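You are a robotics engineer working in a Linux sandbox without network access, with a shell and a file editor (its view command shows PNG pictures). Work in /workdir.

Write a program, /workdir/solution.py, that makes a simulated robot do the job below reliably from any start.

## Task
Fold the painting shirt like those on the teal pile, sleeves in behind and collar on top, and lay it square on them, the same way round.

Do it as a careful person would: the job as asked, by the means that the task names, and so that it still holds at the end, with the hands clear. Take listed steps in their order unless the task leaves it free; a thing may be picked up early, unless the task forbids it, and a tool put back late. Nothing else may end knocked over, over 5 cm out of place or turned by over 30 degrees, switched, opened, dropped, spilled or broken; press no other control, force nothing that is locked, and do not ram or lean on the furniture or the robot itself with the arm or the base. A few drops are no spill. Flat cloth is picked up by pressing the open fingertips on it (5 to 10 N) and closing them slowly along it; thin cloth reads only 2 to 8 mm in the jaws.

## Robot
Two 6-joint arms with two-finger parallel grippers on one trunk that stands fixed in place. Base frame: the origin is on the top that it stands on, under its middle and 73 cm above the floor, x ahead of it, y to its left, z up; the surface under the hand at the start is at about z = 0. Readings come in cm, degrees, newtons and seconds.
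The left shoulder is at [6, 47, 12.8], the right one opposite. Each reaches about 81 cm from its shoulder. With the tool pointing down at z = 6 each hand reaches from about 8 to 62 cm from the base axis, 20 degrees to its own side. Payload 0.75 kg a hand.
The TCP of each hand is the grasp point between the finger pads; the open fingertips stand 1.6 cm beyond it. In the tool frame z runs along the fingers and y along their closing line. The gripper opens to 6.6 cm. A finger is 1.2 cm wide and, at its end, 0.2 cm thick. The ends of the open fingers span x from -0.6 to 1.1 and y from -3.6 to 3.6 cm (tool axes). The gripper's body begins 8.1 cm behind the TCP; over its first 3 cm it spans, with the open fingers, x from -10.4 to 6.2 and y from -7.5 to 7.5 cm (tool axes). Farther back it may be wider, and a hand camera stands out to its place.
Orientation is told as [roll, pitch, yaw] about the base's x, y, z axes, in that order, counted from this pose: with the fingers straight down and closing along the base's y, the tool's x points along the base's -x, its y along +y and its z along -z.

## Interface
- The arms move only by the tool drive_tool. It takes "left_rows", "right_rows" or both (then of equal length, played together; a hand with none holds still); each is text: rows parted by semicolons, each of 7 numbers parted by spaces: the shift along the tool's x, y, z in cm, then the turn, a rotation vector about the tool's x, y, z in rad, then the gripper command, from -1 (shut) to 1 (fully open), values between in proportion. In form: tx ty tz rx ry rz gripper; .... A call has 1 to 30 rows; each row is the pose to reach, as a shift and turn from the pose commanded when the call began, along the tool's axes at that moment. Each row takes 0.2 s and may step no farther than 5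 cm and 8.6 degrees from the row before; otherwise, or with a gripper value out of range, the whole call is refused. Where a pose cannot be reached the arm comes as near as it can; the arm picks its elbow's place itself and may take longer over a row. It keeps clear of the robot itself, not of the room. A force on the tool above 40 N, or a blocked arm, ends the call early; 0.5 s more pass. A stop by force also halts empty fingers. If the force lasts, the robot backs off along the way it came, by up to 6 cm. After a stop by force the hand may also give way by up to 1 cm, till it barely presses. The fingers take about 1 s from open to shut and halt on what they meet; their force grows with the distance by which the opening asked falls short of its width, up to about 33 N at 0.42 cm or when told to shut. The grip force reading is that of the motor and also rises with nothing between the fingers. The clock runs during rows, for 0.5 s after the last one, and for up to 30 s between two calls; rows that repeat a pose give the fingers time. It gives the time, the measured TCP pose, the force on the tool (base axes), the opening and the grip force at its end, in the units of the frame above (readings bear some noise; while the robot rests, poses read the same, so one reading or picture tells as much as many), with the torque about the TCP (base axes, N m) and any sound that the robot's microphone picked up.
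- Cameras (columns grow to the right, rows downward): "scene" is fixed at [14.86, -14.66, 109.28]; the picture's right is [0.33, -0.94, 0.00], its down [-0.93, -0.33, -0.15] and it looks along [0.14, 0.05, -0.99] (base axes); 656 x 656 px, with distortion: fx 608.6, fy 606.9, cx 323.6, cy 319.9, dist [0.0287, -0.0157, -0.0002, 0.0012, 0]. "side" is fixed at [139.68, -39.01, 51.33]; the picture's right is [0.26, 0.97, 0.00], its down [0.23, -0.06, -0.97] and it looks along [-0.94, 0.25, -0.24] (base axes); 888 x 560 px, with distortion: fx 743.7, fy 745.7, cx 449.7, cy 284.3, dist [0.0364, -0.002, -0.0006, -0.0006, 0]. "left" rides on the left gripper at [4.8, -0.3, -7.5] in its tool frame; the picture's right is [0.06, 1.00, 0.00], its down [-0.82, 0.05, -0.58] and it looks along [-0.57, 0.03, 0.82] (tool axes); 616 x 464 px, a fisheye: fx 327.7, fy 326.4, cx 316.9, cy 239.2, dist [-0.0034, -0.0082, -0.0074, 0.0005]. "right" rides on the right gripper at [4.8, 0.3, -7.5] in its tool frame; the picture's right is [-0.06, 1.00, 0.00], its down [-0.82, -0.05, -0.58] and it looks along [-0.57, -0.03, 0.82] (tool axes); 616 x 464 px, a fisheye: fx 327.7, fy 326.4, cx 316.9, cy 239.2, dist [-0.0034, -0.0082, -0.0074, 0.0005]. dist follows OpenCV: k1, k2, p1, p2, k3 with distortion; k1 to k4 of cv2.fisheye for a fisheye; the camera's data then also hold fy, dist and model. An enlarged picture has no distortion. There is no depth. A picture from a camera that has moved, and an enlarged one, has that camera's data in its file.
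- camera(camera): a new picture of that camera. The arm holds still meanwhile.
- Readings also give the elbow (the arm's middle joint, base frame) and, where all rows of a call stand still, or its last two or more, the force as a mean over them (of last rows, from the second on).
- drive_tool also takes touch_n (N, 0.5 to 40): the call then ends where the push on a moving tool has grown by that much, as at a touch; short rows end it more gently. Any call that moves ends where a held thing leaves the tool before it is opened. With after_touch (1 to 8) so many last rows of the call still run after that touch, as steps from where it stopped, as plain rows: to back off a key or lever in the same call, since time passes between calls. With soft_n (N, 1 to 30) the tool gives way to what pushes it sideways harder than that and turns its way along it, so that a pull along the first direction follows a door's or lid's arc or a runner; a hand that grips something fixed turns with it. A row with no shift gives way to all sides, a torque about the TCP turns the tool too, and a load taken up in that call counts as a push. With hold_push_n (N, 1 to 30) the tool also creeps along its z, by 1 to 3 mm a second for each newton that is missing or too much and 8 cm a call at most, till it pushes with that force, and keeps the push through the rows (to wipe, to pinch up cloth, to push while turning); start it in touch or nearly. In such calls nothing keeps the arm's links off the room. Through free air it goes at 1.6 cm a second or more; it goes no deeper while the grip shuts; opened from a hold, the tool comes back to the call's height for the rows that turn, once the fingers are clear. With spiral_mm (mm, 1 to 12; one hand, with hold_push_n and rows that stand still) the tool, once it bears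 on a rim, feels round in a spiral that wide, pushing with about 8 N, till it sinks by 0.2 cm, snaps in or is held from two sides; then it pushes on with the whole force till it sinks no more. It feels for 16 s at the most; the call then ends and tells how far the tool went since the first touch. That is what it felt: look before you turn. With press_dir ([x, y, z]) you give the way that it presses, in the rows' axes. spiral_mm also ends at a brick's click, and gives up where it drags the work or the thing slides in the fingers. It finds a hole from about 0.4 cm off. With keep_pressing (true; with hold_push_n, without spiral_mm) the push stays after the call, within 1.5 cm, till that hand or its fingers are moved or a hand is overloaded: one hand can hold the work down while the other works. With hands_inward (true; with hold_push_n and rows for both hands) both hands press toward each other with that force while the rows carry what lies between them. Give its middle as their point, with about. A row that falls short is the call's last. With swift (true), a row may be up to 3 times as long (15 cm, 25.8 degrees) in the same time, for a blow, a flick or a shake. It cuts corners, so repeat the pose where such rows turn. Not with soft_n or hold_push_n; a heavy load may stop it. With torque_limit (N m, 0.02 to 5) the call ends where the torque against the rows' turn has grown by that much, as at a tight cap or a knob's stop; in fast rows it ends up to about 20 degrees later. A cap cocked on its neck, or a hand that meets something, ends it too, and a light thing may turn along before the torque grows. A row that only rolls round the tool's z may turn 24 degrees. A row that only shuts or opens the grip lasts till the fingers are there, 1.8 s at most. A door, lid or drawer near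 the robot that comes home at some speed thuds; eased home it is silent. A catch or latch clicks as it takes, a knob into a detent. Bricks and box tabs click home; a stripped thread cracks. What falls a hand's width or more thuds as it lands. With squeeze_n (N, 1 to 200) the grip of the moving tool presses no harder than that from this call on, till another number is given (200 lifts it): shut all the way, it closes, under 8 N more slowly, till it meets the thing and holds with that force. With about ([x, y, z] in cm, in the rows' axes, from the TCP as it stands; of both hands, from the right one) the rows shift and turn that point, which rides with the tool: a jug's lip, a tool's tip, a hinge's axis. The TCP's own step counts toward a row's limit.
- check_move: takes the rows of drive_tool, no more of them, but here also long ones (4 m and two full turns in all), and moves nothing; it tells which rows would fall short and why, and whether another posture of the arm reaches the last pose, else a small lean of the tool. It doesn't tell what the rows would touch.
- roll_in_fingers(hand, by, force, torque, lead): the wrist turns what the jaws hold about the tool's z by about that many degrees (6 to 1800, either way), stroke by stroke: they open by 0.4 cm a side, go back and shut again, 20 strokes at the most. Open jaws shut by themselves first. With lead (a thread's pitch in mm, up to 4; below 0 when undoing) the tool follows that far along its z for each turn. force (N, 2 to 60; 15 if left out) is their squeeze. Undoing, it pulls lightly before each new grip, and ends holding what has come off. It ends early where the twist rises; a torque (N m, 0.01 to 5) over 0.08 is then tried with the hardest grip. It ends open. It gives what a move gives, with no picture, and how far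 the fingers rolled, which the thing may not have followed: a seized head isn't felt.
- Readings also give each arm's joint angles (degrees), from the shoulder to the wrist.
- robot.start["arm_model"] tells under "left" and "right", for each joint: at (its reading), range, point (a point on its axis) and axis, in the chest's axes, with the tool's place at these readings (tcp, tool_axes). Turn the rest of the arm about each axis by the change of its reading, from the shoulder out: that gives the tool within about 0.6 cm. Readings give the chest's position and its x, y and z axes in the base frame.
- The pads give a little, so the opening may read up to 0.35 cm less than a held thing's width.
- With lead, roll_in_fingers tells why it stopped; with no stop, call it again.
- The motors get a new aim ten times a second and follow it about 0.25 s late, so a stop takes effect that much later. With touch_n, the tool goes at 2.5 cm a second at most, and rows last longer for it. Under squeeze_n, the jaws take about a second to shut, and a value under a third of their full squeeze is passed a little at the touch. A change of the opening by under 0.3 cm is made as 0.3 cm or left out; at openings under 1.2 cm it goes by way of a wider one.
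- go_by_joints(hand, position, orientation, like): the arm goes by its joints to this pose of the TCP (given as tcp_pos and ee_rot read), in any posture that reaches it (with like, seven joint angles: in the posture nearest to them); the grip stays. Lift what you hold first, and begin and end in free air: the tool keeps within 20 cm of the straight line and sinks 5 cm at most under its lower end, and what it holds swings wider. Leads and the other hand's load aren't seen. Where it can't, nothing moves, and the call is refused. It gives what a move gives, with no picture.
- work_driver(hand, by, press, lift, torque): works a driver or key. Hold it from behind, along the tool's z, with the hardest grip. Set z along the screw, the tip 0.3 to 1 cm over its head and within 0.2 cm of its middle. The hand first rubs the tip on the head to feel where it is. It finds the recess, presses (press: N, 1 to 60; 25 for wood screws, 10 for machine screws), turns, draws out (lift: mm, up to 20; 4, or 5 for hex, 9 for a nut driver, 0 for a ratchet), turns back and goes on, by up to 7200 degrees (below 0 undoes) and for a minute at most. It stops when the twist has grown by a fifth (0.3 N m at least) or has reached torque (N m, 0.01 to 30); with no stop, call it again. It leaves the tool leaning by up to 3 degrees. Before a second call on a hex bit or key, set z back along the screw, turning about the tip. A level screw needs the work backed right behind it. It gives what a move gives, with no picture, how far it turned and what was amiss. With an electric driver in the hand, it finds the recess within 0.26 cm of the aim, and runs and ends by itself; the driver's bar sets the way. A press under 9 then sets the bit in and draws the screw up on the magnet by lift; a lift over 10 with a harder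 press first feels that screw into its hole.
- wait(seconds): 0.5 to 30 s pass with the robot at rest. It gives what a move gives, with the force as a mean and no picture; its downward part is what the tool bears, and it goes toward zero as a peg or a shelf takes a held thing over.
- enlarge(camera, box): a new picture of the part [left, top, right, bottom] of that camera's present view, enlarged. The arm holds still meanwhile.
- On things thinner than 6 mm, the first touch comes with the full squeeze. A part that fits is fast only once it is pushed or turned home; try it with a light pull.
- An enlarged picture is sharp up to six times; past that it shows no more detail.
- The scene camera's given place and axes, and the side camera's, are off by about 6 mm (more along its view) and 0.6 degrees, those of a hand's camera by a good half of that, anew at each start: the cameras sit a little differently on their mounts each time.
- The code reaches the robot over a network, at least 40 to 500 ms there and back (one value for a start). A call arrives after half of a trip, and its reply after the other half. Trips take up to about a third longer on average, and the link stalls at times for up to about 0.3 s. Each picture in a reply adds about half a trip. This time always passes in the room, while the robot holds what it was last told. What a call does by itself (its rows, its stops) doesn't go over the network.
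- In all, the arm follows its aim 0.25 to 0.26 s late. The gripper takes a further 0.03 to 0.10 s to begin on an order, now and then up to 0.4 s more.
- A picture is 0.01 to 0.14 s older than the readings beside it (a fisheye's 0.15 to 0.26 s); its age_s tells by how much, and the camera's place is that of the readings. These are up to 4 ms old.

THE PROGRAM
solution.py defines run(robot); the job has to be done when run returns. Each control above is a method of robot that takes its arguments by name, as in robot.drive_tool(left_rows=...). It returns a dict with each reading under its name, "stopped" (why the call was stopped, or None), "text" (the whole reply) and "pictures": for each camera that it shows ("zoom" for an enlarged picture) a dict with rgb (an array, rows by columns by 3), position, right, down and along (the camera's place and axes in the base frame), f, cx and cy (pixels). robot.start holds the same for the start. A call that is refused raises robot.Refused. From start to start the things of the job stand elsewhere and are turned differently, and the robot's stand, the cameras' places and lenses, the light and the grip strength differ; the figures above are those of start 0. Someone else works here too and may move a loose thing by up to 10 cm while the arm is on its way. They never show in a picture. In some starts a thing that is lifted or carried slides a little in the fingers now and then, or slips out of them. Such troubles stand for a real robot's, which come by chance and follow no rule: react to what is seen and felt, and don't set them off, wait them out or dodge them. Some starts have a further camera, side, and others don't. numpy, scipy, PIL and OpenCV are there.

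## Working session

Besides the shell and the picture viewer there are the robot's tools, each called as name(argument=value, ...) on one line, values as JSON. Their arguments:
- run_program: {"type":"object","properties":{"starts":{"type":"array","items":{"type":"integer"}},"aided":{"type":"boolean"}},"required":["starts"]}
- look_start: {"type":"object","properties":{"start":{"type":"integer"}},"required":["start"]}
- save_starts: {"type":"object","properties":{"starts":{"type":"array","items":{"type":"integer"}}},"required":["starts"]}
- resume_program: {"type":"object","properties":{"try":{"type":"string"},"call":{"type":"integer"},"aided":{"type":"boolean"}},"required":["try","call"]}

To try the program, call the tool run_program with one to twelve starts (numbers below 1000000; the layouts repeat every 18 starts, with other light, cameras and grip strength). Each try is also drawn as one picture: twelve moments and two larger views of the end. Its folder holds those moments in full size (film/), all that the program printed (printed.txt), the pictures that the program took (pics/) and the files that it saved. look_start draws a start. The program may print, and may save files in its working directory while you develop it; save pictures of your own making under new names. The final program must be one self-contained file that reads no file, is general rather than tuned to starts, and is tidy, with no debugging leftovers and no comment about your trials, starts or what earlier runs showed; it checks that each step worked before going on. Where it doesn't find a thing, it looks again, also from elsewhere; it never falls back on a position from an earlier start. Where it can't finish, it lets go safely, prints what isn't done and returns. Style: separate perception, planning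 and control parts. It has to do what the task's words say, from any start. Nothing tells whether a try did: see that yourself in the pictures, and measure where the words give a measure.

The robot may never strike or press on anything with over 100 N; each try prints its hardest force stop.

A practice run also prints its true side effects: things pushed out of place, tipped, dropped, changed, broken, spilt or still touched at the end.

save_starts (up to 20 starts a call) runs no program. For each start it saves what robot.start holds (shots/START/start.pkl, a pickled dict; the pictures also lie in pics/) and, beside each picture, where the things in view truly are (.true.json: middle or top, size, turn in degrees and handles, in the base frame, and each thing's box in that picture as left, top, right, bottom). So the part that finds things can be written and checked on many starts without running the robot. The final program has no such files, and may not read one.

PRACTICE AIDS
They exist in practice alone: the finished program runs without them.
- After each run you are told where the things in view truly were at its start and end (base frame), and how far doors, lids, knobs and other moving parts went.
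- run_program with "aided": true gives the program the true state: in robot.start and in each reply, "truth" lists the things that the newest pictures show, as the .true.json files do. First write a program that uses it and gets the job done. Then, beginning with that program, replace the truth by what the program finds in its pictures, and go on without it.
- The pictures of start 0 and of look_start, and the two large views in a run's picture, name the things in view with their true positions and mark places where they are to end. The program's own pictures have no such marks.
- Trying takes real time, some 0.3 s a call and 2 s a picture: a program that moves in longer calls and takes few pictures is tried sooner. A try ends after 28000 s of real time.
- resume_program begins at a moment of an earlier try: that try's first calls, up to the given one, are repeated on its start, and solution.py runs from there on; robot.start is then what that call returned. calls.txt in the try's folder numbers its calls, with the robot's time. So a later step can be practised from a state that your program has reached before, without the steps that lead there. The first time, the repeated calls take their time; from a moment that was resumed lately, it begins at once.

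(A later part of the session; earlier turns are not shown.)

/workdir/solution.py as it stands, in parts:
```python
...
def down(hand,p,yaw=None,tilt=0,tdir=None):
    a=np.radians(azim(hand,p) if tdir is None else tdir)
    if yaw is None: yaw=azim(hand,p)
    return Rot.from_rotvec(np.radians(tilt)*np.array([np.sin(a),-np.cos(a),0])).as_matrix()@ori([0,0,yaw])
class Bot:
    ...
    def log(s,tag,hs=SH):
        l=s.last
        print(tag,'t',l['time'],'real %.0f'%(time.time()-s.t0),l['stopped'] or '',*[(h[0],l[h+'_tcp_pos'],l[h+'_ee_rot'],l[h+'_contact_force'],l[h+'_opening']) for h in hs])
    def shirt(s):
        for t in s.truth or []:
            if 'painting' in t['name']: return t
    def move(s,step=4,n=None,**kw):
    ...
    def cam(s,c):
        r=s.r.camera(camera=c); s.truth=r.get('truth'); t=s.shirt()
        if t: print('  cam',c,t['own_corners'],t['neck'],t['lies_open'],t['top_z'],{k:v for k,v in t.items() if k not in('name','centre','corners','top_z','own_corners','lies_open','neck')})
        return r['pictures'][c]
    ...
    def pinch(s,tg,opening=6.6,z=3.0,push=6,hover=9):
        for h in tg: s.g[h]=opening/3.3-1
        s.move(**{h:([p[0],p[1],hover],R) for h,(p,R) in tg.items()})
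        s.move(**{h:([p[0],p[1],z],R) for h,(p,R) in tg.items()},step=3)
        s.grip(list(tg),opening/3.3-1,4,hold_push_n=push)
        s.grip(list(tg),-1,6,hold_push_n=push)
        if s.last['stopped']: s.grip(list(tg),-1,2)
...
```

View /workdir/dev/m1.png

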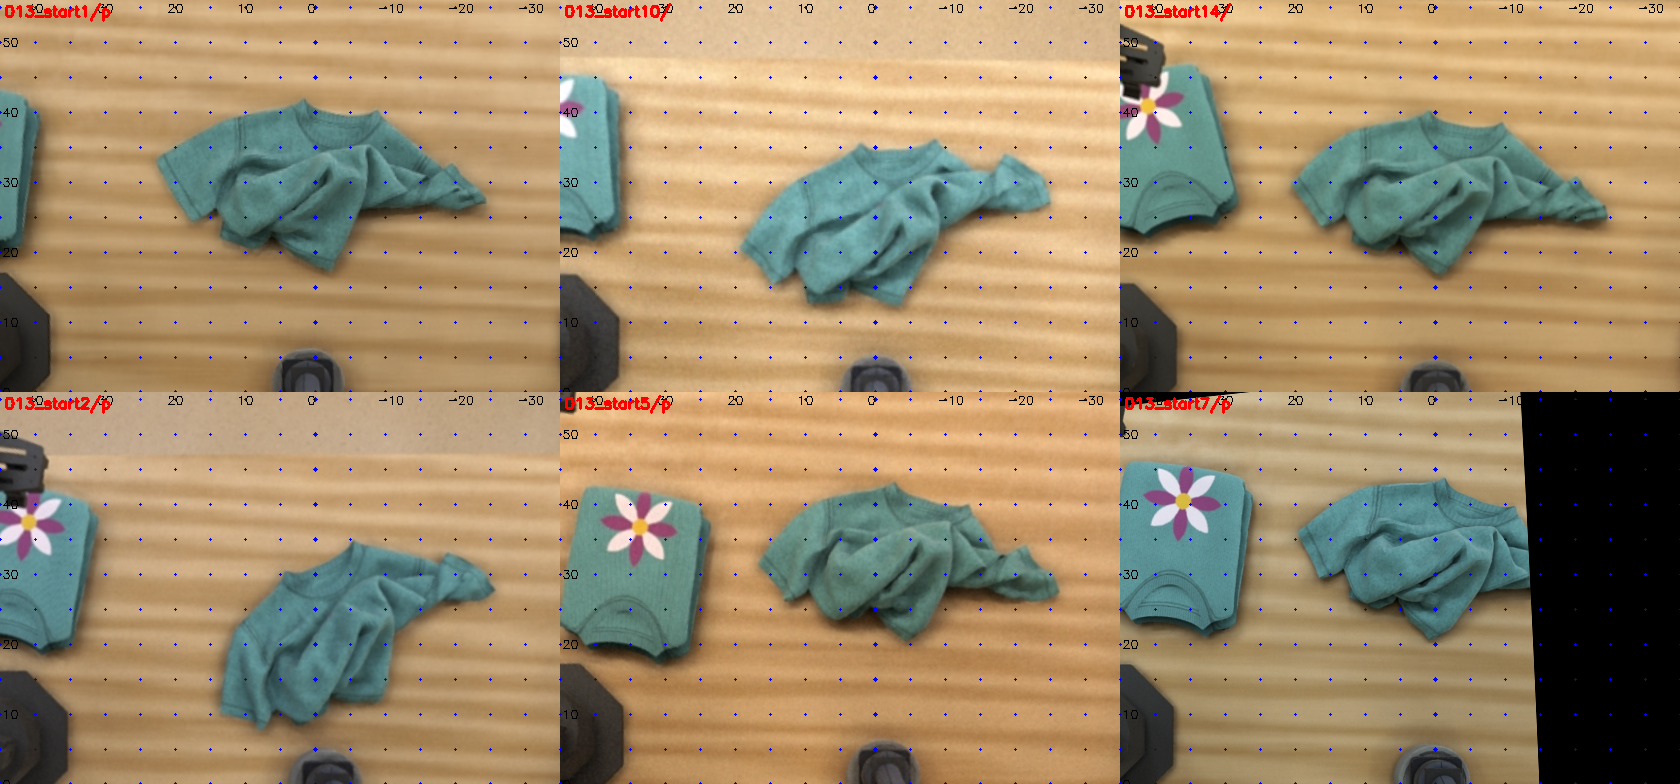

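```bash
cd /workdir
cat > dev/s1_head.py <<'E'
"""Spread a crumpled shirt, fold it like those on the pile and lay it on them.

Lengths are in cm and angles in degrees, in the base frame, unless said otherwise.
"""
from dataclasses import dataclass, replace

import cv2
import numpy as np
from scipy import ndimage, optimize
from scipy.spatial.transform import Rotation

HANDS = ("left", "right")
SIDE = {"left": 1.0, "right": -1.0}


class Setback(Exception):
    """A step did not work; the shirt has to be looked at again."""


def unit(vector):
    vector = np.asarray(vector, float)
    return vector / max(np.linalg.norm(vector), 1e-9)


def direction(angle):
    return np.array([np.cos(np.radians(angle)), np.sin(np.radians(angle))])


def bearing(vector):
    return np.degrees(np.arctan2(vector[1], vector[0]))


def wrapped(angle, period=360.0):
    return (angle + period / 2) % period - period / 2


def at_height(point, z):
    return np.array([point[0], point[1], z], float)


def turn_matrix(rotation_vector):
    return Rotation.from_rotvec(rotation_vector).as_matrix()


E
cat > dev/s3_control.py <<'E'
# ---------------------------------------------------------------------------
# Control: arm geometry
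# ---------------------------------------------------------------------------

SHOULDER = {hand: np.array([6.0, 47.0 * SIDE[hand], 12.8]) for hand in HANDS}
TOOL_DOWN = np.diag([-1.0, 1.0, -1.0])
WRIST_TO_TCP = 20.0
WRIST_REACH = 57.5
FINGERTIP = 1.6
FULL_OPENING = 6.6


@dataclass
class Pose:
    position: np.ndarray
    axes: np.ndarray

    def shifted(self, shift):
        return Pose(self.position + np.asarray(shift, float), self.axes)

    def toward(self, other, share):
        turn = Rotation.from_matrix(self.axes.T @ other.axes).as_rotvec()
        return Pose(self.position + share * (other.position - self.position),
                    self.axes @ turn_matrix(share * turn))

    def angle_to(self, other):
        return np.degrees(Rotation.from_matrix(self.axes.T @ other.axes).magnitude())

    @property
    def tip(self):
        return self.position + FINGERTIP * self.axes[:, 2]

    @property
    def yaw(self):
        """The turn about the vertical that remains once the lean is taken out."""
        upright = Rotation.align_vectors([[0, 0, -1.0]], [self.axes[:, 2]])[0].as_matrix() @ self.axes
        return bearing(-upright[:2, 0])


def outward(hand, point):
    return unit(np.asarray(point, float)[:2] - SHOULDER[hand][:2])


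def tool_pose(tip, yaw, lean=(0.0, 0.0)):
    """The pose with the fingertips at tip, closing across yaw, and pointing lean degrees off straight down."""
    axes = turn_matrix(np.radians([lean[1], -lean[0], 0.0])) @ turn_matrix([0, 0, np.radians(yaw)]) @ TOOL_DOWN
    return Pose(np.asarray(tip, float) - FINGERTIP * axes[:, 2], axes)


def within_reach(hand, pose):
    """Whether the wrist is neither too far out, nor too near the trunk, nor bent too far."""
    wrist = pose.position - WRIST_TO_TCP * pose.axes[:, 2]
    arm = wrist - SHOULDER[hand]
    length = np.linalg.norm(arm)
    aside = SIDE[hand] * wrist[1]
    if not 16.0 < length < WRIST_REACH:
        return False
    if aside < 32.0 and wrist[0] < 17.0 - (0.2 if aside > 0 else 0.4) * aside:
        return False
    slope = np.arctan2(np.hypot(*arm[:2]), arm[2]) + np.arccos(length / 60.6)
    forearm = np.append(np.sin(slope) * unit(arm[:2]), np.cos(slope))
    return forearm @ pose.axes[:, 2] > np.cos(np.radians(120.0))


def leaning_pose(hand, tip, yaw, lean=(0.0, 0.0), level=False):
    """tool_pose with the least further lean that the arm needs, or None; level keeps both fingertips equally high."""
    ways = [direction(yaw), -direction(yaw)] if level else [outward(hand, tip), np.array([-1.0, 0.0])]
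    for extra in range(0, 56 if level else 100, 2):
        for way in ways:
            pose = tool_pose(tip, yaw, np.asarray(lean, float) + extra * way)
            if within_reach(hand, pose):
                return pose
    return None


def hand_pose(hand, tip, yaw, lean=(0.0, 0.0), level=False):
    pose = leaning_pose(hand, tip, yaw, lean, level)
    if pose is None:
        raise Setback(f"the {hand} hand can't reach {np.round(tip, 1)}")
    return pose


def jaw_yaw(hand, point, closing, near=None):
    """The yaw, nearest to near or to the arm's own direction, at which the jaws close along the given line."""
    near = bearing(outward(hand, point)) if near is None else near
    return near + wrapped(bearing(closing) + 90.0 - near, 180.0)


# ---------------------------------------------------------------------------
# Control: motion
# ---------------------------------------------------------------------------

class Arms:
    """Moves the hands along paths given in the base frame."""

    ROWS_PER_CALL = 30
    TURN_PER_ROW = 8.0
    LARGEST_LAG = 1.3

    def __init__(self, robot):
        self.robot = robot
        self.reading = robot.start if "time" in robot.start else robot.wait(seconds=0.5)
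        self.aim = {hand: self.pose(hand) for hand in HANDS}
        self.jaws = {hand: self.opening(hand) if self.opening(hand) > 1.5 else 0.0 for hand in HANDS}

    def pose(self, hand):
        turn = Rotation.from_euler("xyz", self.reading[f"{hand}_ee_rot"], degrees=True)
        return Pose(np.array(self.reading[f"{hand}_tcp_pos"], float), turn.as_matrix() @ TOOL_DOWN)

    def opening(self, hand):
        return self.reading[f"{hand}_opening"]

    def drive(self, steps, **options):
        """One call with a list of (pose, jaw opening) for each hand; returns why it ended early, or None."""
        rows = {}
        for hand, sequence in steps.items():
            start = self.aim[hand]
            rows[f"{hand}_rows"] = "; ".join(
                " ".join(f"{value:.4f}" for value in (
                    *start.axes.T @ (pose.position - start.position),
                    *Rotation.from_matrix(start.axes.T @ pose.axes).as_rotvec(),
                    2.0 * jaws / FULL_OPENING - 1.0))
                for pose, jaws in sequence)
        self.reading = self.robot.drive_tool(**rows, **options)
        short = [line for line in self.reading["text"].splitlines() if "out of reach" in line]
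        trouble = self.reading["stopped"] or (short[0] if short else None)
        for hand, sequence in steps.items():
            pose, self.jaws[hand] = sequence[-1]
            self.aim[hand] = self.pose(hand) if trouble else pose
        return trouble

    def follow(self, paths, step=4.0, jaws=None, **options):
        """Runs through equally long lists of poses, one list a hand, at up to step cm a row."""
        last = {hand: self.aim[hand] for hand in paths}
        steps = {hand: [] for hand in paths}
        for poses in zip(*paths.values()):
            goal = dict(zip(paths, poses))
            count = int(np.ceil(max(max(np.linalg.norm(goal[hand].position - last[hand].position) / step,
                                        last[hand].angle_to(goal[hand]) / self.TURN_PER_ROW, 1.0)
                                    for hand in paths)))
            for hand in paths:
                opening = self.jaws[hand] if jaws is None else jaws
                steps[hand] += [(last[hand].toward(goal[hand], (k + 1) / count), opening) for k in range(count)]
            last = goal
        for first in range(0, max(map(len, steps.values())), self.ROWS_PER_CALL):
            trouble = self.drive({hand: rows[first:first + self.ROWS_PER_CALL] for hand, rows in steps.items()},
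                                 **options)
            if trouble:
                raise Setback(trouble)

    def move(self, poses, **options):
        self.follow({hand: [pose] for hand, pose in poses.items()}, **options)

    def set_jaws(self, hands, opening, rows=1, **options):
        return self.drive({hand: [(self.aim[hand], self.jaws[hand] + (opening - self.jaws[hand]) * (k + 1) / rows)
                                  for k in range(rows)] for hand in hands}, **options)


E
cat > dev/dbg.py <<'E'
# ---- dev only
import time, json
_T0 = time.time()
def LOG(*a):
    with open('log.txt','a') as f: print(*a,file=f)
def F(v,n=1): return str(np.round(np.asarray(v,float),n).tolist()).replace(' ','')
_drive=Arms.drive
def _d(self,steps,**o):
    want={h:s[-1][0] for h,s in steps.items()}
    t=_drive(self,steps,**o)
    LOG('  drive t%.1f r%d n%d'%(self.reading['time'],time.time()-_T0,len(next(iter(steps.values())))),o.get('hold_push_n',''),*['%s tip%s err%s F%s o%.2f'%(h[0],F(self.pose(h).tip),F(self.pose(h).position-want[h].position),F(self.reading[h+'_contact_force'],0),self.opening(h)) for h in steps],t or '')
    return t
Arms.drive=_d
class Spy:
    def __init__(s,r): s._r=r; s.start=r.start; s.Refused=r.Refused; s.truth=r.start.get('truth'); s.n=0
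    def __getattr__(s,k):
        f=getattr(s._r,k)
        def g(**kw):
            r=f(**kw); s.n+=1
            if r.get('truth'): s.truth=r['truth']
            if k in('camera','enlarge'):
                t=s.shirt(); LOG('  pic',s.n,kw.get('camera'),*([F(t['own_corners']),F(t['neck']),t['lies_open'],t['top_z']] if t else []))
            return r
        return g
    def shirt(s):
        for t in s.truth or []:
            if 'painting' in t['name']: return t
E
cat > dev/build.sh <<'E'
#!/bin/bash
# build.sh expfile : solution.py = parts + debug + experiment
cd /workdir; cat dev/s[0-9]_*.py dev/dbg.py $1 > solution.py; python3 -m py_compile solution.py && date
E
chmod +x dev/build.sh
cat > dev/exp.py <<'E'
def run(robot):
    robot=Spy(robot); A=Arms(robot)
    A.follow({h:[A.aim[h].shifted([0,0,3]),hand_pose(h,[30,SIDE[h]*36,34],-90*SIDE[h],[0,-SIDE[h]*5])] for h in HANDS},jaws=6.6)
    for c in ('scene','left','right'): robot.camera(camera=c)
    sc=robot.start['pictures']['scene']; out=[]
    def zoom(p):
        d=p-sc['position']; u=sc['f']*(d@sc['right'])/(d@sc['along'])+sc['cx']; v=sc['f']*(d@sc['down'])/(d@sc['along'])+sc['cy']
        u=np.clip(u,56,600); v=np.clip(v,56,600)
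        robot.enlarge(camera='scene',box=[int(u-55),int(v-55),int(u+55),int(v+55)])
    for h in HANDS:
        s=SIDE[h]
        for tip,lean in (([28,2,16],60),([22,4,14],35),([38,0,14],45)):
            o=outward(h,tip)
            A.move({h:hand_pose(h,tip,bearing(o),o*lean)},jaws=0.0)
            zoom(A.pose(h).tip); out.append((h,A.pose(h).position.tolist(),A.pose(h).axes.tolist()))
        A.move({h:hand_pose(h,[30,s*36,34],-90*s,[0,-s*5])},jaws=6.6)
        robot.camera(camera=h)
    json.dump(out,open('tips.json','w'))
    A.move({'left':hand_pose('left',[28,44,30],0)}); robot.camera(camera='left')
    A.move({'left':hand_pose('left',[5,70,30],45)}); robot.camera(camera='scene')
E
dev/build.sh dev/exp.py
```

```text
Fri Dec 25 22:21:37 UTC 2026
```

run_program(starts=[0,2,3,6,7,9,11,15])

```text
start 0: the program crashed; ended at 34 s after 23 calls; force stops 0; side effects: none; picture: runs/014_start0/film.png
truly, at the start (base frame, cm): teal painting shirt middle [31.2, 23.9, 3.2], its own corners (two of the hem, then the upper outer ends) [[23.6, 21.7, 0.1], [30.5, 24.1, 0.1], [38.2, 15.3, 0.1], [24.2, 30.2, 0.1]], the middle of its top edge [39.9, 23.5, 0.5], 20% lying open; folded teal shirt middle [34.0, 47.7, 3.1], turned 104.0 degrees; folded teal shirt middle [33.0, 46.5, 1.0], turned 101.0 degrees
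truly, at the end (base frame, cm): teal painting shirt middle [31.2, 23.9, 3.2], its own corners (two of the hem, then the upper outer ends) [[23.6, 21.7, 0.1], [30.5, 24.1, 0.1], [38.2, 15.3, 0.1], [24.2, 30.2, 0.1]], the middle of its top edge [39.9, 23.5, 0.5], 20% lying open; folded teal shirt middle [34.0, 47.7, 3.1], turned 104.0 degrees; folded teal shirt middle [33.0, 46.5, 1.0], turned 101.0 degrees; scented lotus leaflet middle [9.3, 94.8, 8.3], turned 90.0 degrees
Traceback (most recent call last):
  File "solution.py", line 249, in run
    A.move({'left':hand_pose('left',[5,70,30],45)}); robot.camera(camera='scene')
    ~~~~~~^^^^^^^^^^^^^^^^^^^^^^^^^^^^^^^^^^^^^^^^^
  File "solution.py", line 196, in move
    self.follow({hand: [pose] for hand, pose in poses.items()}, **options)
    ~~~~~~~~~~~^^^^^^^^^^^^^^^^^^^^^^^^^^^^^^^^^^^^^^^^^^^^^^^^^^^^^^^^^^^
  File "solution.py", line 193, in follow
    raise Setback(trouble)
<run_path>.Setback: left hand out of reach, approached as far as the arm can: row 7 (row 7: the arm would meet the robot's body; short by 4.1 cm and 5.0 degrees)

start 2: the program crashed; ended at 29 s after 23 calls; force stops 0; side effects: none; picture: runs/014_start2/film.png
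truly, at the start (base frame, cm): teal painting shirt middle [16.0, 6.2, 3.2], its own corners (two of the hem, then the upper outer ends) [[8.3, 4.5, 0.1], [15.3, 6.4, 0.1], [22.5, -2.8, 0.1], [9.4, 12.9, 0.1]], the middle of its top edge [24.7, 5.3, 0.5], 20% lying open; folded teal shirt middle [31.0, 43.1, 3.1], turned 78.0 degrees; folded teal shirt middle [30.0, 43.3, 1.0], turned 75.0 degrees
truly, at the end (base frame, cm): teal painting shirt middle [16.0, 6.2, 3.2], its own corners (two of the hem, then the upper outer ends) [[8.3, 4.5, 0.1], [15.3, 6.4, 0.1], [22.5, -2.8, 0.1], [9.4, 12.9, 0.1]], the middle of its top edge [24.7, 5.3, 0.5], 20% lying open; folded teal shirt middle [31.0, 43.1, 3.1], turned 78.0 degrees; folded teal shirt middle [30.0, 43.3, 1.0], turned 75.0 degrees; scented lotus leaflet middle [-0.7, 84.8, 8.3], turned 90.0 degrees
Traceback (most recent call last):
  File "solution.py", line 249, in run
    A.move({'left':hand_pose('left',[5,70,30],45)}); robot.camera(camera='scene')
    ~~~~~~^^^^^^^^^^^^^^^^^^^^^^^^^^^^^^^^^^^^^^^^^
  File "solution.py", line 196, in move
    self.follow({hand: [pose] for hand, pose in poses.items()}, **options)
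    ~~~~~~~~~~~^^^^^^^^^^^^^^^^^^^^^^^^^^^^^^^^^^^^^^^^^^^^^^^^^^^^^^^^^^^
  File "solution.py", line 193, in follow
    raise Setback(trouble)
<run_path>.Setback: left hand out of reach, approached as far as the arm can: row 7 (row 7: the arm would meet the robot's body; short by 4.1 cm and 5.0 degrees)

start 3: the program crashed; ended at 7 s after 5 calls; force stops 0; side effects: none; picture: runs/014_start3/film.png
truly, at the start (base frame, cm): teal painting shirt middle [25.5, 18.0, 3.2], its own corners (two of the hem, then the upper outer ends) [[17.6, 19.1, 0.1], [24.9, 18.4, 0.1], [28.4, 7.3, 0.1], [21.6, 26.6, 0.1]], the middle of its top edge [33.2, 14.1, 0.5], 21% lying open; folded teal shirt middle [39.3, 34.9, 3.1], turned 84.0 degrees; folded teal shirt middle [38.3, 35.2, 1.0], turned 81.0 degrees
truly, at the end (base frame, cm): teal painting shirt middle [25.5, 18.0, 3.2], its own corners (two of the hem, then the upper outer ends) [[17.6, 19.1, 0.1], [24.9, 18.4, 0.1], [28.4, 7.3, 0.1], [21.6, 26.6, 0.1]], the middle of its top edge [33.2, 14.1, 0.5], 21% lying open; folded teal shirt middle [39.3, 34.9, 3.1], turned 84.0 degrees; folded teal shirt middle [38.3, 35.2, 1.0], turned 81.0 degrees
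Traceback (most recent call last):
  File "solution.py", line 243, in run
    A.move({h:hand_pose(h,tip,bearing(o),o*lean)},jaws=0.0)
    ~~~~~~^^^^^^^^^^^^^^^^^^^^^^^^^^^^^^^^^^^^^^^^^^^^^^^^^
  File "solution.py", line 196, in move
    self.follow({hand: [pose] for hand, pose in poses.items()}, **options)
    ~~~~~~~~~~~^^^^^^^^^^^^^^^^^^^^^^^^^^^^^^^^^^^^^^^^^^^^^^^^^^^^^^^^^^^
  File "solution.py", line 193, in follow
    raise Setback(trouble)
<run_path>.Setback: left hand out of reach, approached as far as the arm can: row 10 (row 10: the arm can't take that pose from this posture; short by 0.8 cm and 1.0 degrees)

start 6: the program crashed; ended at 7 s after 5 calls; force stops 0; side effects: none; picture: runs/014_start6/film.png
truly, at the start (base frame, cm): teal painting shirt middle [27.3, 27.1, 3.2], its own corners (two of the hem, then the upper outer ends) [[19.9, 29.9, 0.1], [26.9, 27.7, 0.1], [27.9, 16.1, 0.1], [25.4, 36.4, 0.1]], the middle of its top edge [34.1, 21.7, 0.5], 20% lying open; folded teal shirt middle [41.0, 52.1, 3.1], turned 99.0 degrees; folded teal shirt middle [39.9, 51.0, 1.0], turned 96.0 degrees
truly, at the end (base frame, cm): teal painting shirt middle [27.3, 27.1, 3.2], its own corners (two of the hem, then the upper outer ends) [[19.9, 29.9, 0.1], [26.9, 27.7, 0.1], [27.9, 16.1, 0.1], [25.4, 36.4, 0.1]], the middle of its top edge [34.1, 21.7, 0.5], 20% lying open
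Traceback (most recent call last):
  File "solution.py", line 243, in run
    A.move({h:hand_pose(h,tip,bearing(o),o*lean)},jaws=0.0)
    ~~~~~~^^^^^^^^^^^^^^^^^^^^^^^^^^^^^^^^^^^^^^^^^^^^^^^^^
  File "solution.py", line 196, in move
    self.follow({hand: [pose] for hand, pose in poses.items()}, **options)
    ~~~~~~~~~~~^^^^^^^^^^^^^^^^^^^^^^^^^^^^^^^^^^^^^^^^^^^^^^^^^^^^^^^^^^^
  File "solution.py", line 193, in follow
    raise Setback(trouble)
<run_path>.Setback: left hand out of reach, approached as far as the arm can: row 10 (row 10: the arm can't take that pose from this posture; short by 0.9 cm and 1.0 degrees)

start 7: the program crashed; ended at 1 s after 1 calls; force stops 0; side effects: none; picture: runs/014_start7/film.png
truly, at the start (base frame, cm): teal painting shirt middle [34.7, 10.2, 3.2], its own corners (two of the hem, then the upper outer ends) [[27.2, 13.0, 0.1], [34.2, 10.8, 0.1], [35.2, -0.8, 0.1], [32.8, 19.5, 0.1]], the middle of its top edge [41.4, 4.7, 0.5], 20% lying open; folded teal shirt middle [32.5, 35.8, 3.1], turned 82.0 degrees; folded teal shirt middle [31.5, 36.2, 1.0], turned 79.0 degrees
truly, at the end (base frame, cm): teal painting shirt middle [34.7, 10.2, 3.2], its own corners (two of the hem, then the upper outer ends) [[27.2, 13.0, 0.1], [34.2, 10.8, 0.1], [35.2, -0.8, 0.1], [32.8, 19.5, 0.1]], the middle of its top edge [41.4, 4.7, 0.5], 20% lying open; folded teal shirt middle [32.5, 35.8, 3.1], turned 82.0 degrees; folded teal shirt middle [31.5, 36.2, 1.0], turned 79.0 degrees
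Traceback (most recent call last):
  File "solution.py", line 232, in run
    A.follow({h:[A.aim[h].shifted([0,0,3]),hand_pose(h,[30,SIDE[h]*36,34],-90*SIDE[h],[0,-SIDE[h]*5])] for h in HANDS},jaws=6.6)
    ~~~~~~~~^^^^^^^^^^^^^^^^^^^^^^^^^^^^^^^^^^^^^^^^^^^^^^^^^^^^^^^^^^^^^^^^^^^^^^^^^^^^^^^^^^^^^^^^^^^^^^^^^^^^^^^^^^^^^^^^^^^^
  File "solution.py", line 193, in follow
    raise Setback(trouble)
<run_path>.Setback: right hand out of reach, approached as far as the arm can: row 1 (row 1: the arm is stretched; short by 1.7 cm and 0.0 degrees)

start 9: the program crashed; ended at 32 s after 23 calls; force stops 0; side effects: none; picture: runs/014_start9/film.png
truly, at the start (base frame, cm): teal painting shirt middle [27.6, 25.2, 3.2], its own corners (two of the hem, then the upper outer ends) [[19.8, 23.6, 0.1], [26.8, 25.4, 0.1], [33.9, 16.1, 0.1], [21.0, 32.0, 0.1]], the middle of its top edge [36.2, 24.1, 0.5], 20% lying open; folded teal shirt middle [38.9, 50.9, 3.1], turned 66.0 degrees; folded teal shirt middle [38.0, 50.5, 1.0], turned 63.0 degrees
truly, at the end (base frame, cm): teal painting shirt middle [27.6, 25.2, 3.2], its own corners (two of the hem, then the upper outer ends) [[19.8, 23.6, 0.1], [26.8, 25.4, 0.1], [33.9, 16.1, 0.1], [21.0, 32.0, 0.1]], the middle of its top edge [36.2, 24.1, 0.5], 20% lying open; folded teal shirt middle [38.9, 50.9, 3.1], turned 66.0 degrees; folded teal shirt middle [38.0, 50.5, 1.0], turned 63.0 degrees; scented lotus leaflet middle [9.3, 94.8, 8.3], turned 90.0 degrees
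Traceback (most recent call last):
  File "solution.py", line 249, in run
    A.move({'left':hand_pose('left',[5,70,30],45)}); robot.camera(camera='scene')
    ~~~~~~^^^^^^^^^^^^^^^^^^^^^^^^^^^^^^^^^^^^^^^^^
  File "solution.py", line 196, in move
    self.follow({hand: [pose] for hand, pose in poses.items()}, **options)
    ~~~~~~~~~~~^^^^^^^^^^^^^^^^^^^^^^^^^^^^^^^^^^^^^^^^^^^^^^^^^^^^^^^^^^^
  File "solution.py", line 193, in follow
    raise Setback(trouble)
<run_path>.Setback: left hand out of reach, approached as far as the arm can: row 6 (row 6: the arm would meet the robot's body; short by 0.4 cm and 0.0 degrees)

start 11: the program crashed; ended at 1 s after 1 calls; force stops 0; side effects: none; picture: runs/014_start11/film.png
truly, at the start (base frame, cm): teal painting shirt middle [23.2, 17.7, 3.2], its own corners (two of the hem, then the upper outer ends) [[15.4, 19.3, 0.1], [22.7, 18.2, 0.1], [25.5, 6.9, 0.1], [19.8, 26.6, 0.1]], the middle of its top edge [30.8, 13.4, 0.5], 20% lying open; folded teal shirt middle [32.1, 39.4, 3.1], turned 110.0 degrees; folded teal shirt middle [31.2, 38.5, 1.0], turned 107.0 degrees
truly, at the end (base frame, cm): teal painting shirt middle [23.2, 17.7, 3.2], its own corners (two of the hem, then the upper outer ends) [[15.4, 19.3, 0.1], [22.7, 18.2, 0.1], [25.5, 6.9, 0.1], [19.8, 26.6, 0.1]], the middle of its top edge [30.8, 13.4, 0.5], 20% lying open; folded teal shirt middle [32.1, 39.4, 3.1], turned 110.0 degrees; folded teal shirt middle [31.2, 38.5, 1.0], turned 107.0 degrees
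Traceback (most recent call last):
  File "solution.py", line 232, in run
    A.follow({h:[A.aim[h].shifted([0,0,3]),hand_pose(h,[30,SIDE[h]*36,34],-90*SIDE[h],[0,-SIDE[h]*5])] for h in HANDS},jaws=6.6)
    ~~~~~~~~^^^^^^^^^^^^^^^^^^^^^^^^^^^^^^^^^^^^^^^^^^^^^^^^^^^^^^^^^^^^^^^^^^^^^^^^^^^^^^^^^^^^^^^^^^^^^^^^^^^^^^^^^^^^^^^^^^^^
  File "solution.py", line 193, in follow
    raise Setback(trouble)
<run_path>.Setback: right hand out of reach, approached as far as the arm can: row 1 (row 1: joint 5 at its end (1 is at the shoulder); short by 1.1 cm and 0.0 degrees)

start 15: the program crashed; ended at 1 s after 1 calls; force stops 0; side effects: none; picture: runs/014_start15/film.png
truly, at the start (base frame, cm): teal painting shirt middle [32.7, 15.9, 3.2], its own corners (two of the hem, then the upper outer ends) [[24.8, 16.4, 0.1], [32.1, 16.3, 0.1], [36.4, 5.5, 0.1], [28.2, 24.2, 0.1]], the middle of its top edge [40.8, 12.6, 0.5], 21% lying open; folded teal shirt middle [34.2, 38.3, 3.1], turned 68.0 degrees; folded teal shirt middle [33.3, 37.8, 1.0], turned 65.0 degrees
truly, at the end (base frame, cm): teal painting shirt middle [32.7, 15.9, 3.2], its own corners (two of the hem, then the upper outer ends) [[24.8, 16.4, 0.1], [32.1, 16.3, 0.1], [36.4, 5.5, 0.1], [28.2, 24.2, 0.1]], the middle of its top edge [40.8, 12.6, 0.5], 21% lying open; folded teal shirt middle [34.2, 38.3, 3.1], turned 68.0 degrees; folded teal shirt middle [33.3, 37.8, 1.0], turned 65.0 degrees
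Traceback (most recent call last):
  File "solution.py", line 232, in run
    A.follow({h:[A.aim[h].shifted([0,0,3]),hand_pose(h,[30,SIDE[h]*36,34],-90*SIDE[h],[0,-SIDE[h]*5])] for h in HANDS},jaws=6.6)
    ~~~~~~~~^^^^^^^^^^^^^^^^^^^^^^^^^^^^^^^^^^^^^^^^^^^^^^^^^^^^^^^^^^^^^^^^^^^^^^^^^^^^^^^^^^^^^^^^^^^^^^^^^^^^^^^^^^^^^^^^^^^^
  File "solution.py", line 193, in follow
    raise Setback(trouble)
<run_path>.Setback: right hand out of reach, approached as far as the arm can: row 1 (row 1: the arm is stretched; short by 1.1 cm and 0.0 degrees)
```

```bash
cd /workdir && ls && ls dev runs && cat dev/build.sh && cat dev/s1_head.py dev/s3_control.py dev/dbg.py dev/exp.py
```

```text
__pycache__
dev
pics
runs
shots
solution.py
start0
dev:
base0.py
build.sh
dbg.py
exp.py
geo.py
m1.png
m2.png
mont.py
ov.py
s1_head.py
s3_control.py
show.sh

runs:
002_start0
003_start0
004_start0
005_start0
006_start0
007_start0
008_start0
009_start0
010_start0
011_start0
012_start0
013_start1
013_start10
013_start14
013_start2
013_start5
013_start7
014_start0
014_start11
014_start15
014_start2
014_start3
014_start6
014_start7
014_start9
#!/bin/bash
# build.sh expfile : solution.py = parts + debug + experiment
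cd /workdir; cat dev/s[0-9]_*.py dev/dbg.py $1 > solution.py; python3 -m py_compile solution.py && date
"""Spread a crumpled shirt, fold it like those on the pile and lay it on them.

Lengths are in cm and angles in degrees, in the base frame, unless said otherwise.
"""
from dataclasses import dataclass, replace

import cv2
import numpy as np
from scipy import ndimage, optimize
from scipy.spatial.transform import Rotation

HANDS = ("left", "right")
SIDE = {"left": 1.0, "right": -1.0}


class Setback(Exception):
    """A step did not work; the shirt has to be looked at again."""


def unit(vector):
    vector = np.asarray(vector, float)
    return vector / max(np.linalg.norm(vector), 1e-9)


def direction(angle):
    return np.array([np.cos(np.radians(angle)), np.sin(np.radians(angle))])


def bearing(vector):
    return np.degrees(np.arctan2(vector[1], vector[0]))


def wrapped(angle, period=360.0):
    return (angle + period / 2) % period - period / 2


def at_height(point, z):
    return np.array([point[0], point[1], z], float)


def turn_matrix(rotation_vector):
    return Rotation.from_rotvec(rotation_vector).as_matrix()


# ---------------------------------------------------------------------------
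# Control: arm geometry
# ---------------------------------------------------------------------------

SHOULDER = {hand: np.array([6.0, 47.0 * SIDE[hand], 12.8]) for hand in HANDS}
TOOL_DOWN = np.diag([-1.0, 1.0, -1.0])
WRIST_TO_TCP = 20.0
WRIST_REACH = 57.5
FINGERTIP = 1.6
FULL_OPENING = 6.6


@dataclass
class Pose:
    position: np.ndarray
    axes: np.ndarray

    def shifted(self, shift):
        return Pose(self.position + np.asarray(shift, float), self.axes)

    def toward(self, other, share):
        turn = Rotation.from_matrix(self.axes.T @ other.axes).as_rotvec()
        return Pose(self.position + share * (other.position - self.position),
                    self.axes @ turn_matrix(share * turn))

    def angle_to(self, other):
        return np.degrees(Rotation.from_matrix(self.axes.T @ other.axes).magnitude())

    @property
    def tip(self):
        return self.position + FINGERTIP * self.axes[:, 2]

    @property
    def yaw(self):
        """The turn about the vertical that remains once the lean is taken out."""
        upright = Rotation.align_vectors([[0, 0, -1.0]], [self.axes[:, 2]])[0].as_matrix() @ self.axes
        return bearing(-upright[:2, 0])


def outward(hand, point):
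    return unit(np.asarray(point, float)[:2] - SHOULDER[hand][:2])


def tool_pose(tip, yaw, lean=(0.0, 0.0)):
    """The pose with the fingertips at tip, closing across yaw, and pointing lean degrees off straight down."""
    axes = turn_matrix(np.radians([lean[1], -lean[0], 0.0])) @ turn_matrix([0, 0, np.radians(yaw)]) @ TOOL_DOWN
    return Pose(np.asarray(tip, float) - FINGERTIP * axes[:, 2], axes)


def within_reach(hand, pose):
    """Whether the wrist is neither too far out, nor too near the trunk, nor bent too far."""
    wrist = pose.position - WRIST_TO_TCP * pose.axes[:, 2]
    arm = wrist - SHOULDER[hand]
    length = np.linalg.norm(arm)
    aside = SIDE[hand] * wrist[1]
    if not 16.0 < length < WRIST_REACH:
        return False
    if aside < 32.0 and wrist[0] < 17.0 - (0.2 if aside > 0 else 0.4) * aside:
        return False
    slope = np.arctan2(np.hypot(*arm[:2]), arm[2]) + np.arccos(length / 60.6)
    forearm = np.append(np.sin(slope) * unit(arm[:2]), np.cos(slope))
    return forearm @ pose.axes[:, 2] > np.cos(np.radians(120.0))


def leaning_pose(hand, tip, yaw, lean=(0.0, 0.0), level=False):
    """tool_pose with the least further lean that the arm needs, or None; level keeps both fingertips equally high."""
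    ways = [direction(yaw), -direction(yaw)] if level else [outward(hand, tip), np.array([-1.0, 0.0])]
    for extra in range(0, 56 if level else 100, 2):
        for way in ways:
            pose = tool_pose(tip, yaw, np.asarray(lean, float) + extra * way)
            if within_reach(hand, pose):
                return pose
    return None


def hand_pose(hand, tip, yaw, lean=(0.0, 0.0), level=False):
    pose = leaning_pose(hand, tip, yaw, lean, level)
    if pose is None:
        raise Setback(f"the {hand} hand can't reach {np.round(tip, 1)}")
    return pose


def jaw_yaw(hand, point, closing, near=None):
    """The yaw, nearest to near or to the arm's own direction, at which the jaws close along the given line."""
    near = bearing(outward(hand, point)) if near is None else near
    return near + wrapped(bearing(closing) + 90.0 - near, 180.0)


# ---------------------------------------------------------------------------
# Control: motion
# ---------------------------------------------------------------------------

class Arms:
    """Moves the hands along paths given in the base frame."""

    ROWS_PER_CALL = 30
    TURN_PER_ROW = 8.0
    LARGEST_LAG = 1.3

    def __init__(self, robot):
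        self.robot = robot
        self.reading = robot.start if "time" in robot.start else robot.wait(seconds=0.5)
        self.aim = {hand: self.pose(hand) for hand in HANDS}
        self.jaws = {hand: self.opening(hand) if self.opening(hand) > 1.5 else 0.0 for hand in HANDS}

    def pose(self, hand):
        turn = Rotation.from_euler("xyz", self.reading[f"{hand}_ee_rot"], degrees=True)
        return Pose(np.array(self.reading[f"{hand}_tcp_pos"], float), turn.as_matrix() @ TOOL_DOWN)

    def opening(self, hand):
        return self.reading[f"{hand}_opening"]

    def drive(self, steps, **options):
        """One call with a list of (pose, jaw opening) for each hand; returns why it ended early, or None."""
        rows = {}
        for hand, sequence in steps.items():
            start = self.aim[hand]
            rows[f"{hand}_rows"] = "; ".join(
                " ".join(f"{value:.4f}" for value in (
                    *start.axes.T @ (pose.position - start.position),
                    *Rotation.from_matrix(start.axes.T @ pose.axes).as_rotvec(),
                    2.0 * jaws / FULL_OPENING - 1.0))
                for pose, jaws in sequence)
        self.reading = self.robot.drive_tool(**rows, **options)
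        short = [line for line in self.reading["text"].splitlines() if "out of reach" in line]
        trouble = self.reading["stopped"] or (short[0] if short else None)
        for hand, sequence in steps.items():
            pose, self.jaws[hand] = sequence[-1]
            self.aim[hand] = self.pose(hand) if trouble else pose
        return trouble

    def follow(self, paths, step=4.0, jaws=None, **options):
        """Runs through equally long lists of poses, one list a hand, at up to step cm a row."""
        last = {hand: self.aim[hand] for hand in paths}
        steps = {hand: [] for hand in paths}
        for poses in zip(*paths.values()):
            goal = dict(zip(paths, poses))
            count = int(np.ceil(max(max(np.linalg.norm(goal[hand].position - last[hand].position) / step,
                                        last[hand].angle_to(goal[hand]) / self.TURN_PER_ROW, 1.0)
                                    for hand in paths)))
            for hand in paths:
                opening = self.jaws[hand] if jaws is None else jaws
                steps[hand] += [(last[hand].toward(goal[hand], (k + 1) / count), opening) for k in range(count)]
            last = goal
        for first in range(0, max(map(len, steps.values())), self.ROWS_PER_CALL):
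            trouble = self.drive({hand: rows[first:first + self.ROWS_PER_CALL] for hand, rows in steps.items()},
                                 **options)
            if trouble:
                raise Setback(trouble)

    def move(self, poses, **options):
        self.follow({hand: [pose] for hand, pose in poses.items()}, **options)

    def set_jaws(self, hands, opening, rows=1, **options):
        return self.drive({hand: [(self.aim[hand], self.jaws[hand] + (opening - self.jaws[hand]) * (k + 1) / rows)
                                  for k in range(rows)] for hand in hands}, **options)


# ---- dev only
import time, json
_T0 = time.time()
def LOG(*a):
    with open('log.txt','a') as f: print(*a,file=f)
def F(v,n=1): return str(np.round(np.asarray(v,float),n).tolist()).replace(' ','')
_drive=Arms.drive
def _d(self,steps,**o):
    want={h:s[-1][0] for h,s in steps.items()}
    t=_drive(self,steps,**o)
    LOG('  drive t%.1f r%d n%d'%(self.reading['time'],time.time()-_T0,len(next(iter(steps.values())))),o.get('hold_push_n',''),*['%s tip%s err%s F%s o%.2f'%(h[0],F(self.pose(h).tip),F(self.pose(h).position-want[h].position),F(self.reading[h+'_contact_force'],0),self.opening(h)) for h in steps],t or '')
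    return t
Arms.drive=_d
class Spy:
    def __init__(s,r): s._r=r; s.start=r.start; s.Refused=r.Refused; s.truth=r.start.get('truth'); s.n=0
    def __getattr__(s,k):
        f=getattr(s._r,k)
        def g(**kw):
            r=f(**kw); s.n+=1
            if r.get('truth'): s.truth=r['truth']
            if k in('camera','enlarge'):
                t=s.shirt(); LOG('  pic',s.n,kw.get('camera'),*([F(t['own_corners']),F(t['neck']),t['lies_open'],t['top_z']] if t else []))
            return r
        return g
    def shirt(s):
        for t in s.truth or []:
            if 'painting' in t['name']: return t
def run(robot):
    robot=Spy(robot); A=Arms(robot)
    A.follow({h:[A.aim[h].shifted([0,0,3]),hand_pose(h,[30,SIDE[h]*36,34],-90*SIDE[h],[0,-SIDE[h]*5])] for h in HANDS},jaws=6.6)
    for c in ('scene','left','right'): robot.camera(camera=c)
    sc=robot.start['pictures']['scene']; out=[]
    def zoom(p):
        d=p-sc['position']; u=sc['f']*(d@sc['right'])/(d@sc['along'])+sc['cx']; v=sc['f']*(d@sc['down'])/(d@sc['along'])+sc['cy']
        u=np.clip(u,56,600); v=np.clip(v,56,600)
        robot.enlarge(camera='scene',box=[int(u-55),int(v-55),int(u+55),int(v+55)])
    for h in HANDS:
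        s=SIDE[h]
        for tip,lean in (([28,2,16],60),([22,4,14],35),([38,0,14],45)):
            o=outward(h,tip)
            A.move({h:hand_pose(h,tip,bearing(o),o*lean)},jaws=0.0)
            zoom(A.pose(h).tip); out.append((h,A.pose(h).position.tolist(),A.pose(h).axes.tolist()))
        A.move({h:hand_pose(h,[30,s*36,34],-90*s,[0,-s*5])},jaws=6.6)
        robot.camera(camera=h)
    json.dump(out,open('tips.json','w'))
    A.move({'left':hand_pose('left',[28,44,30],0)}); robot.camera(camera='left')
    A.move({'left':hand_pose('left',[5,70,30],45)}); robot.camera(camera='scene')
```

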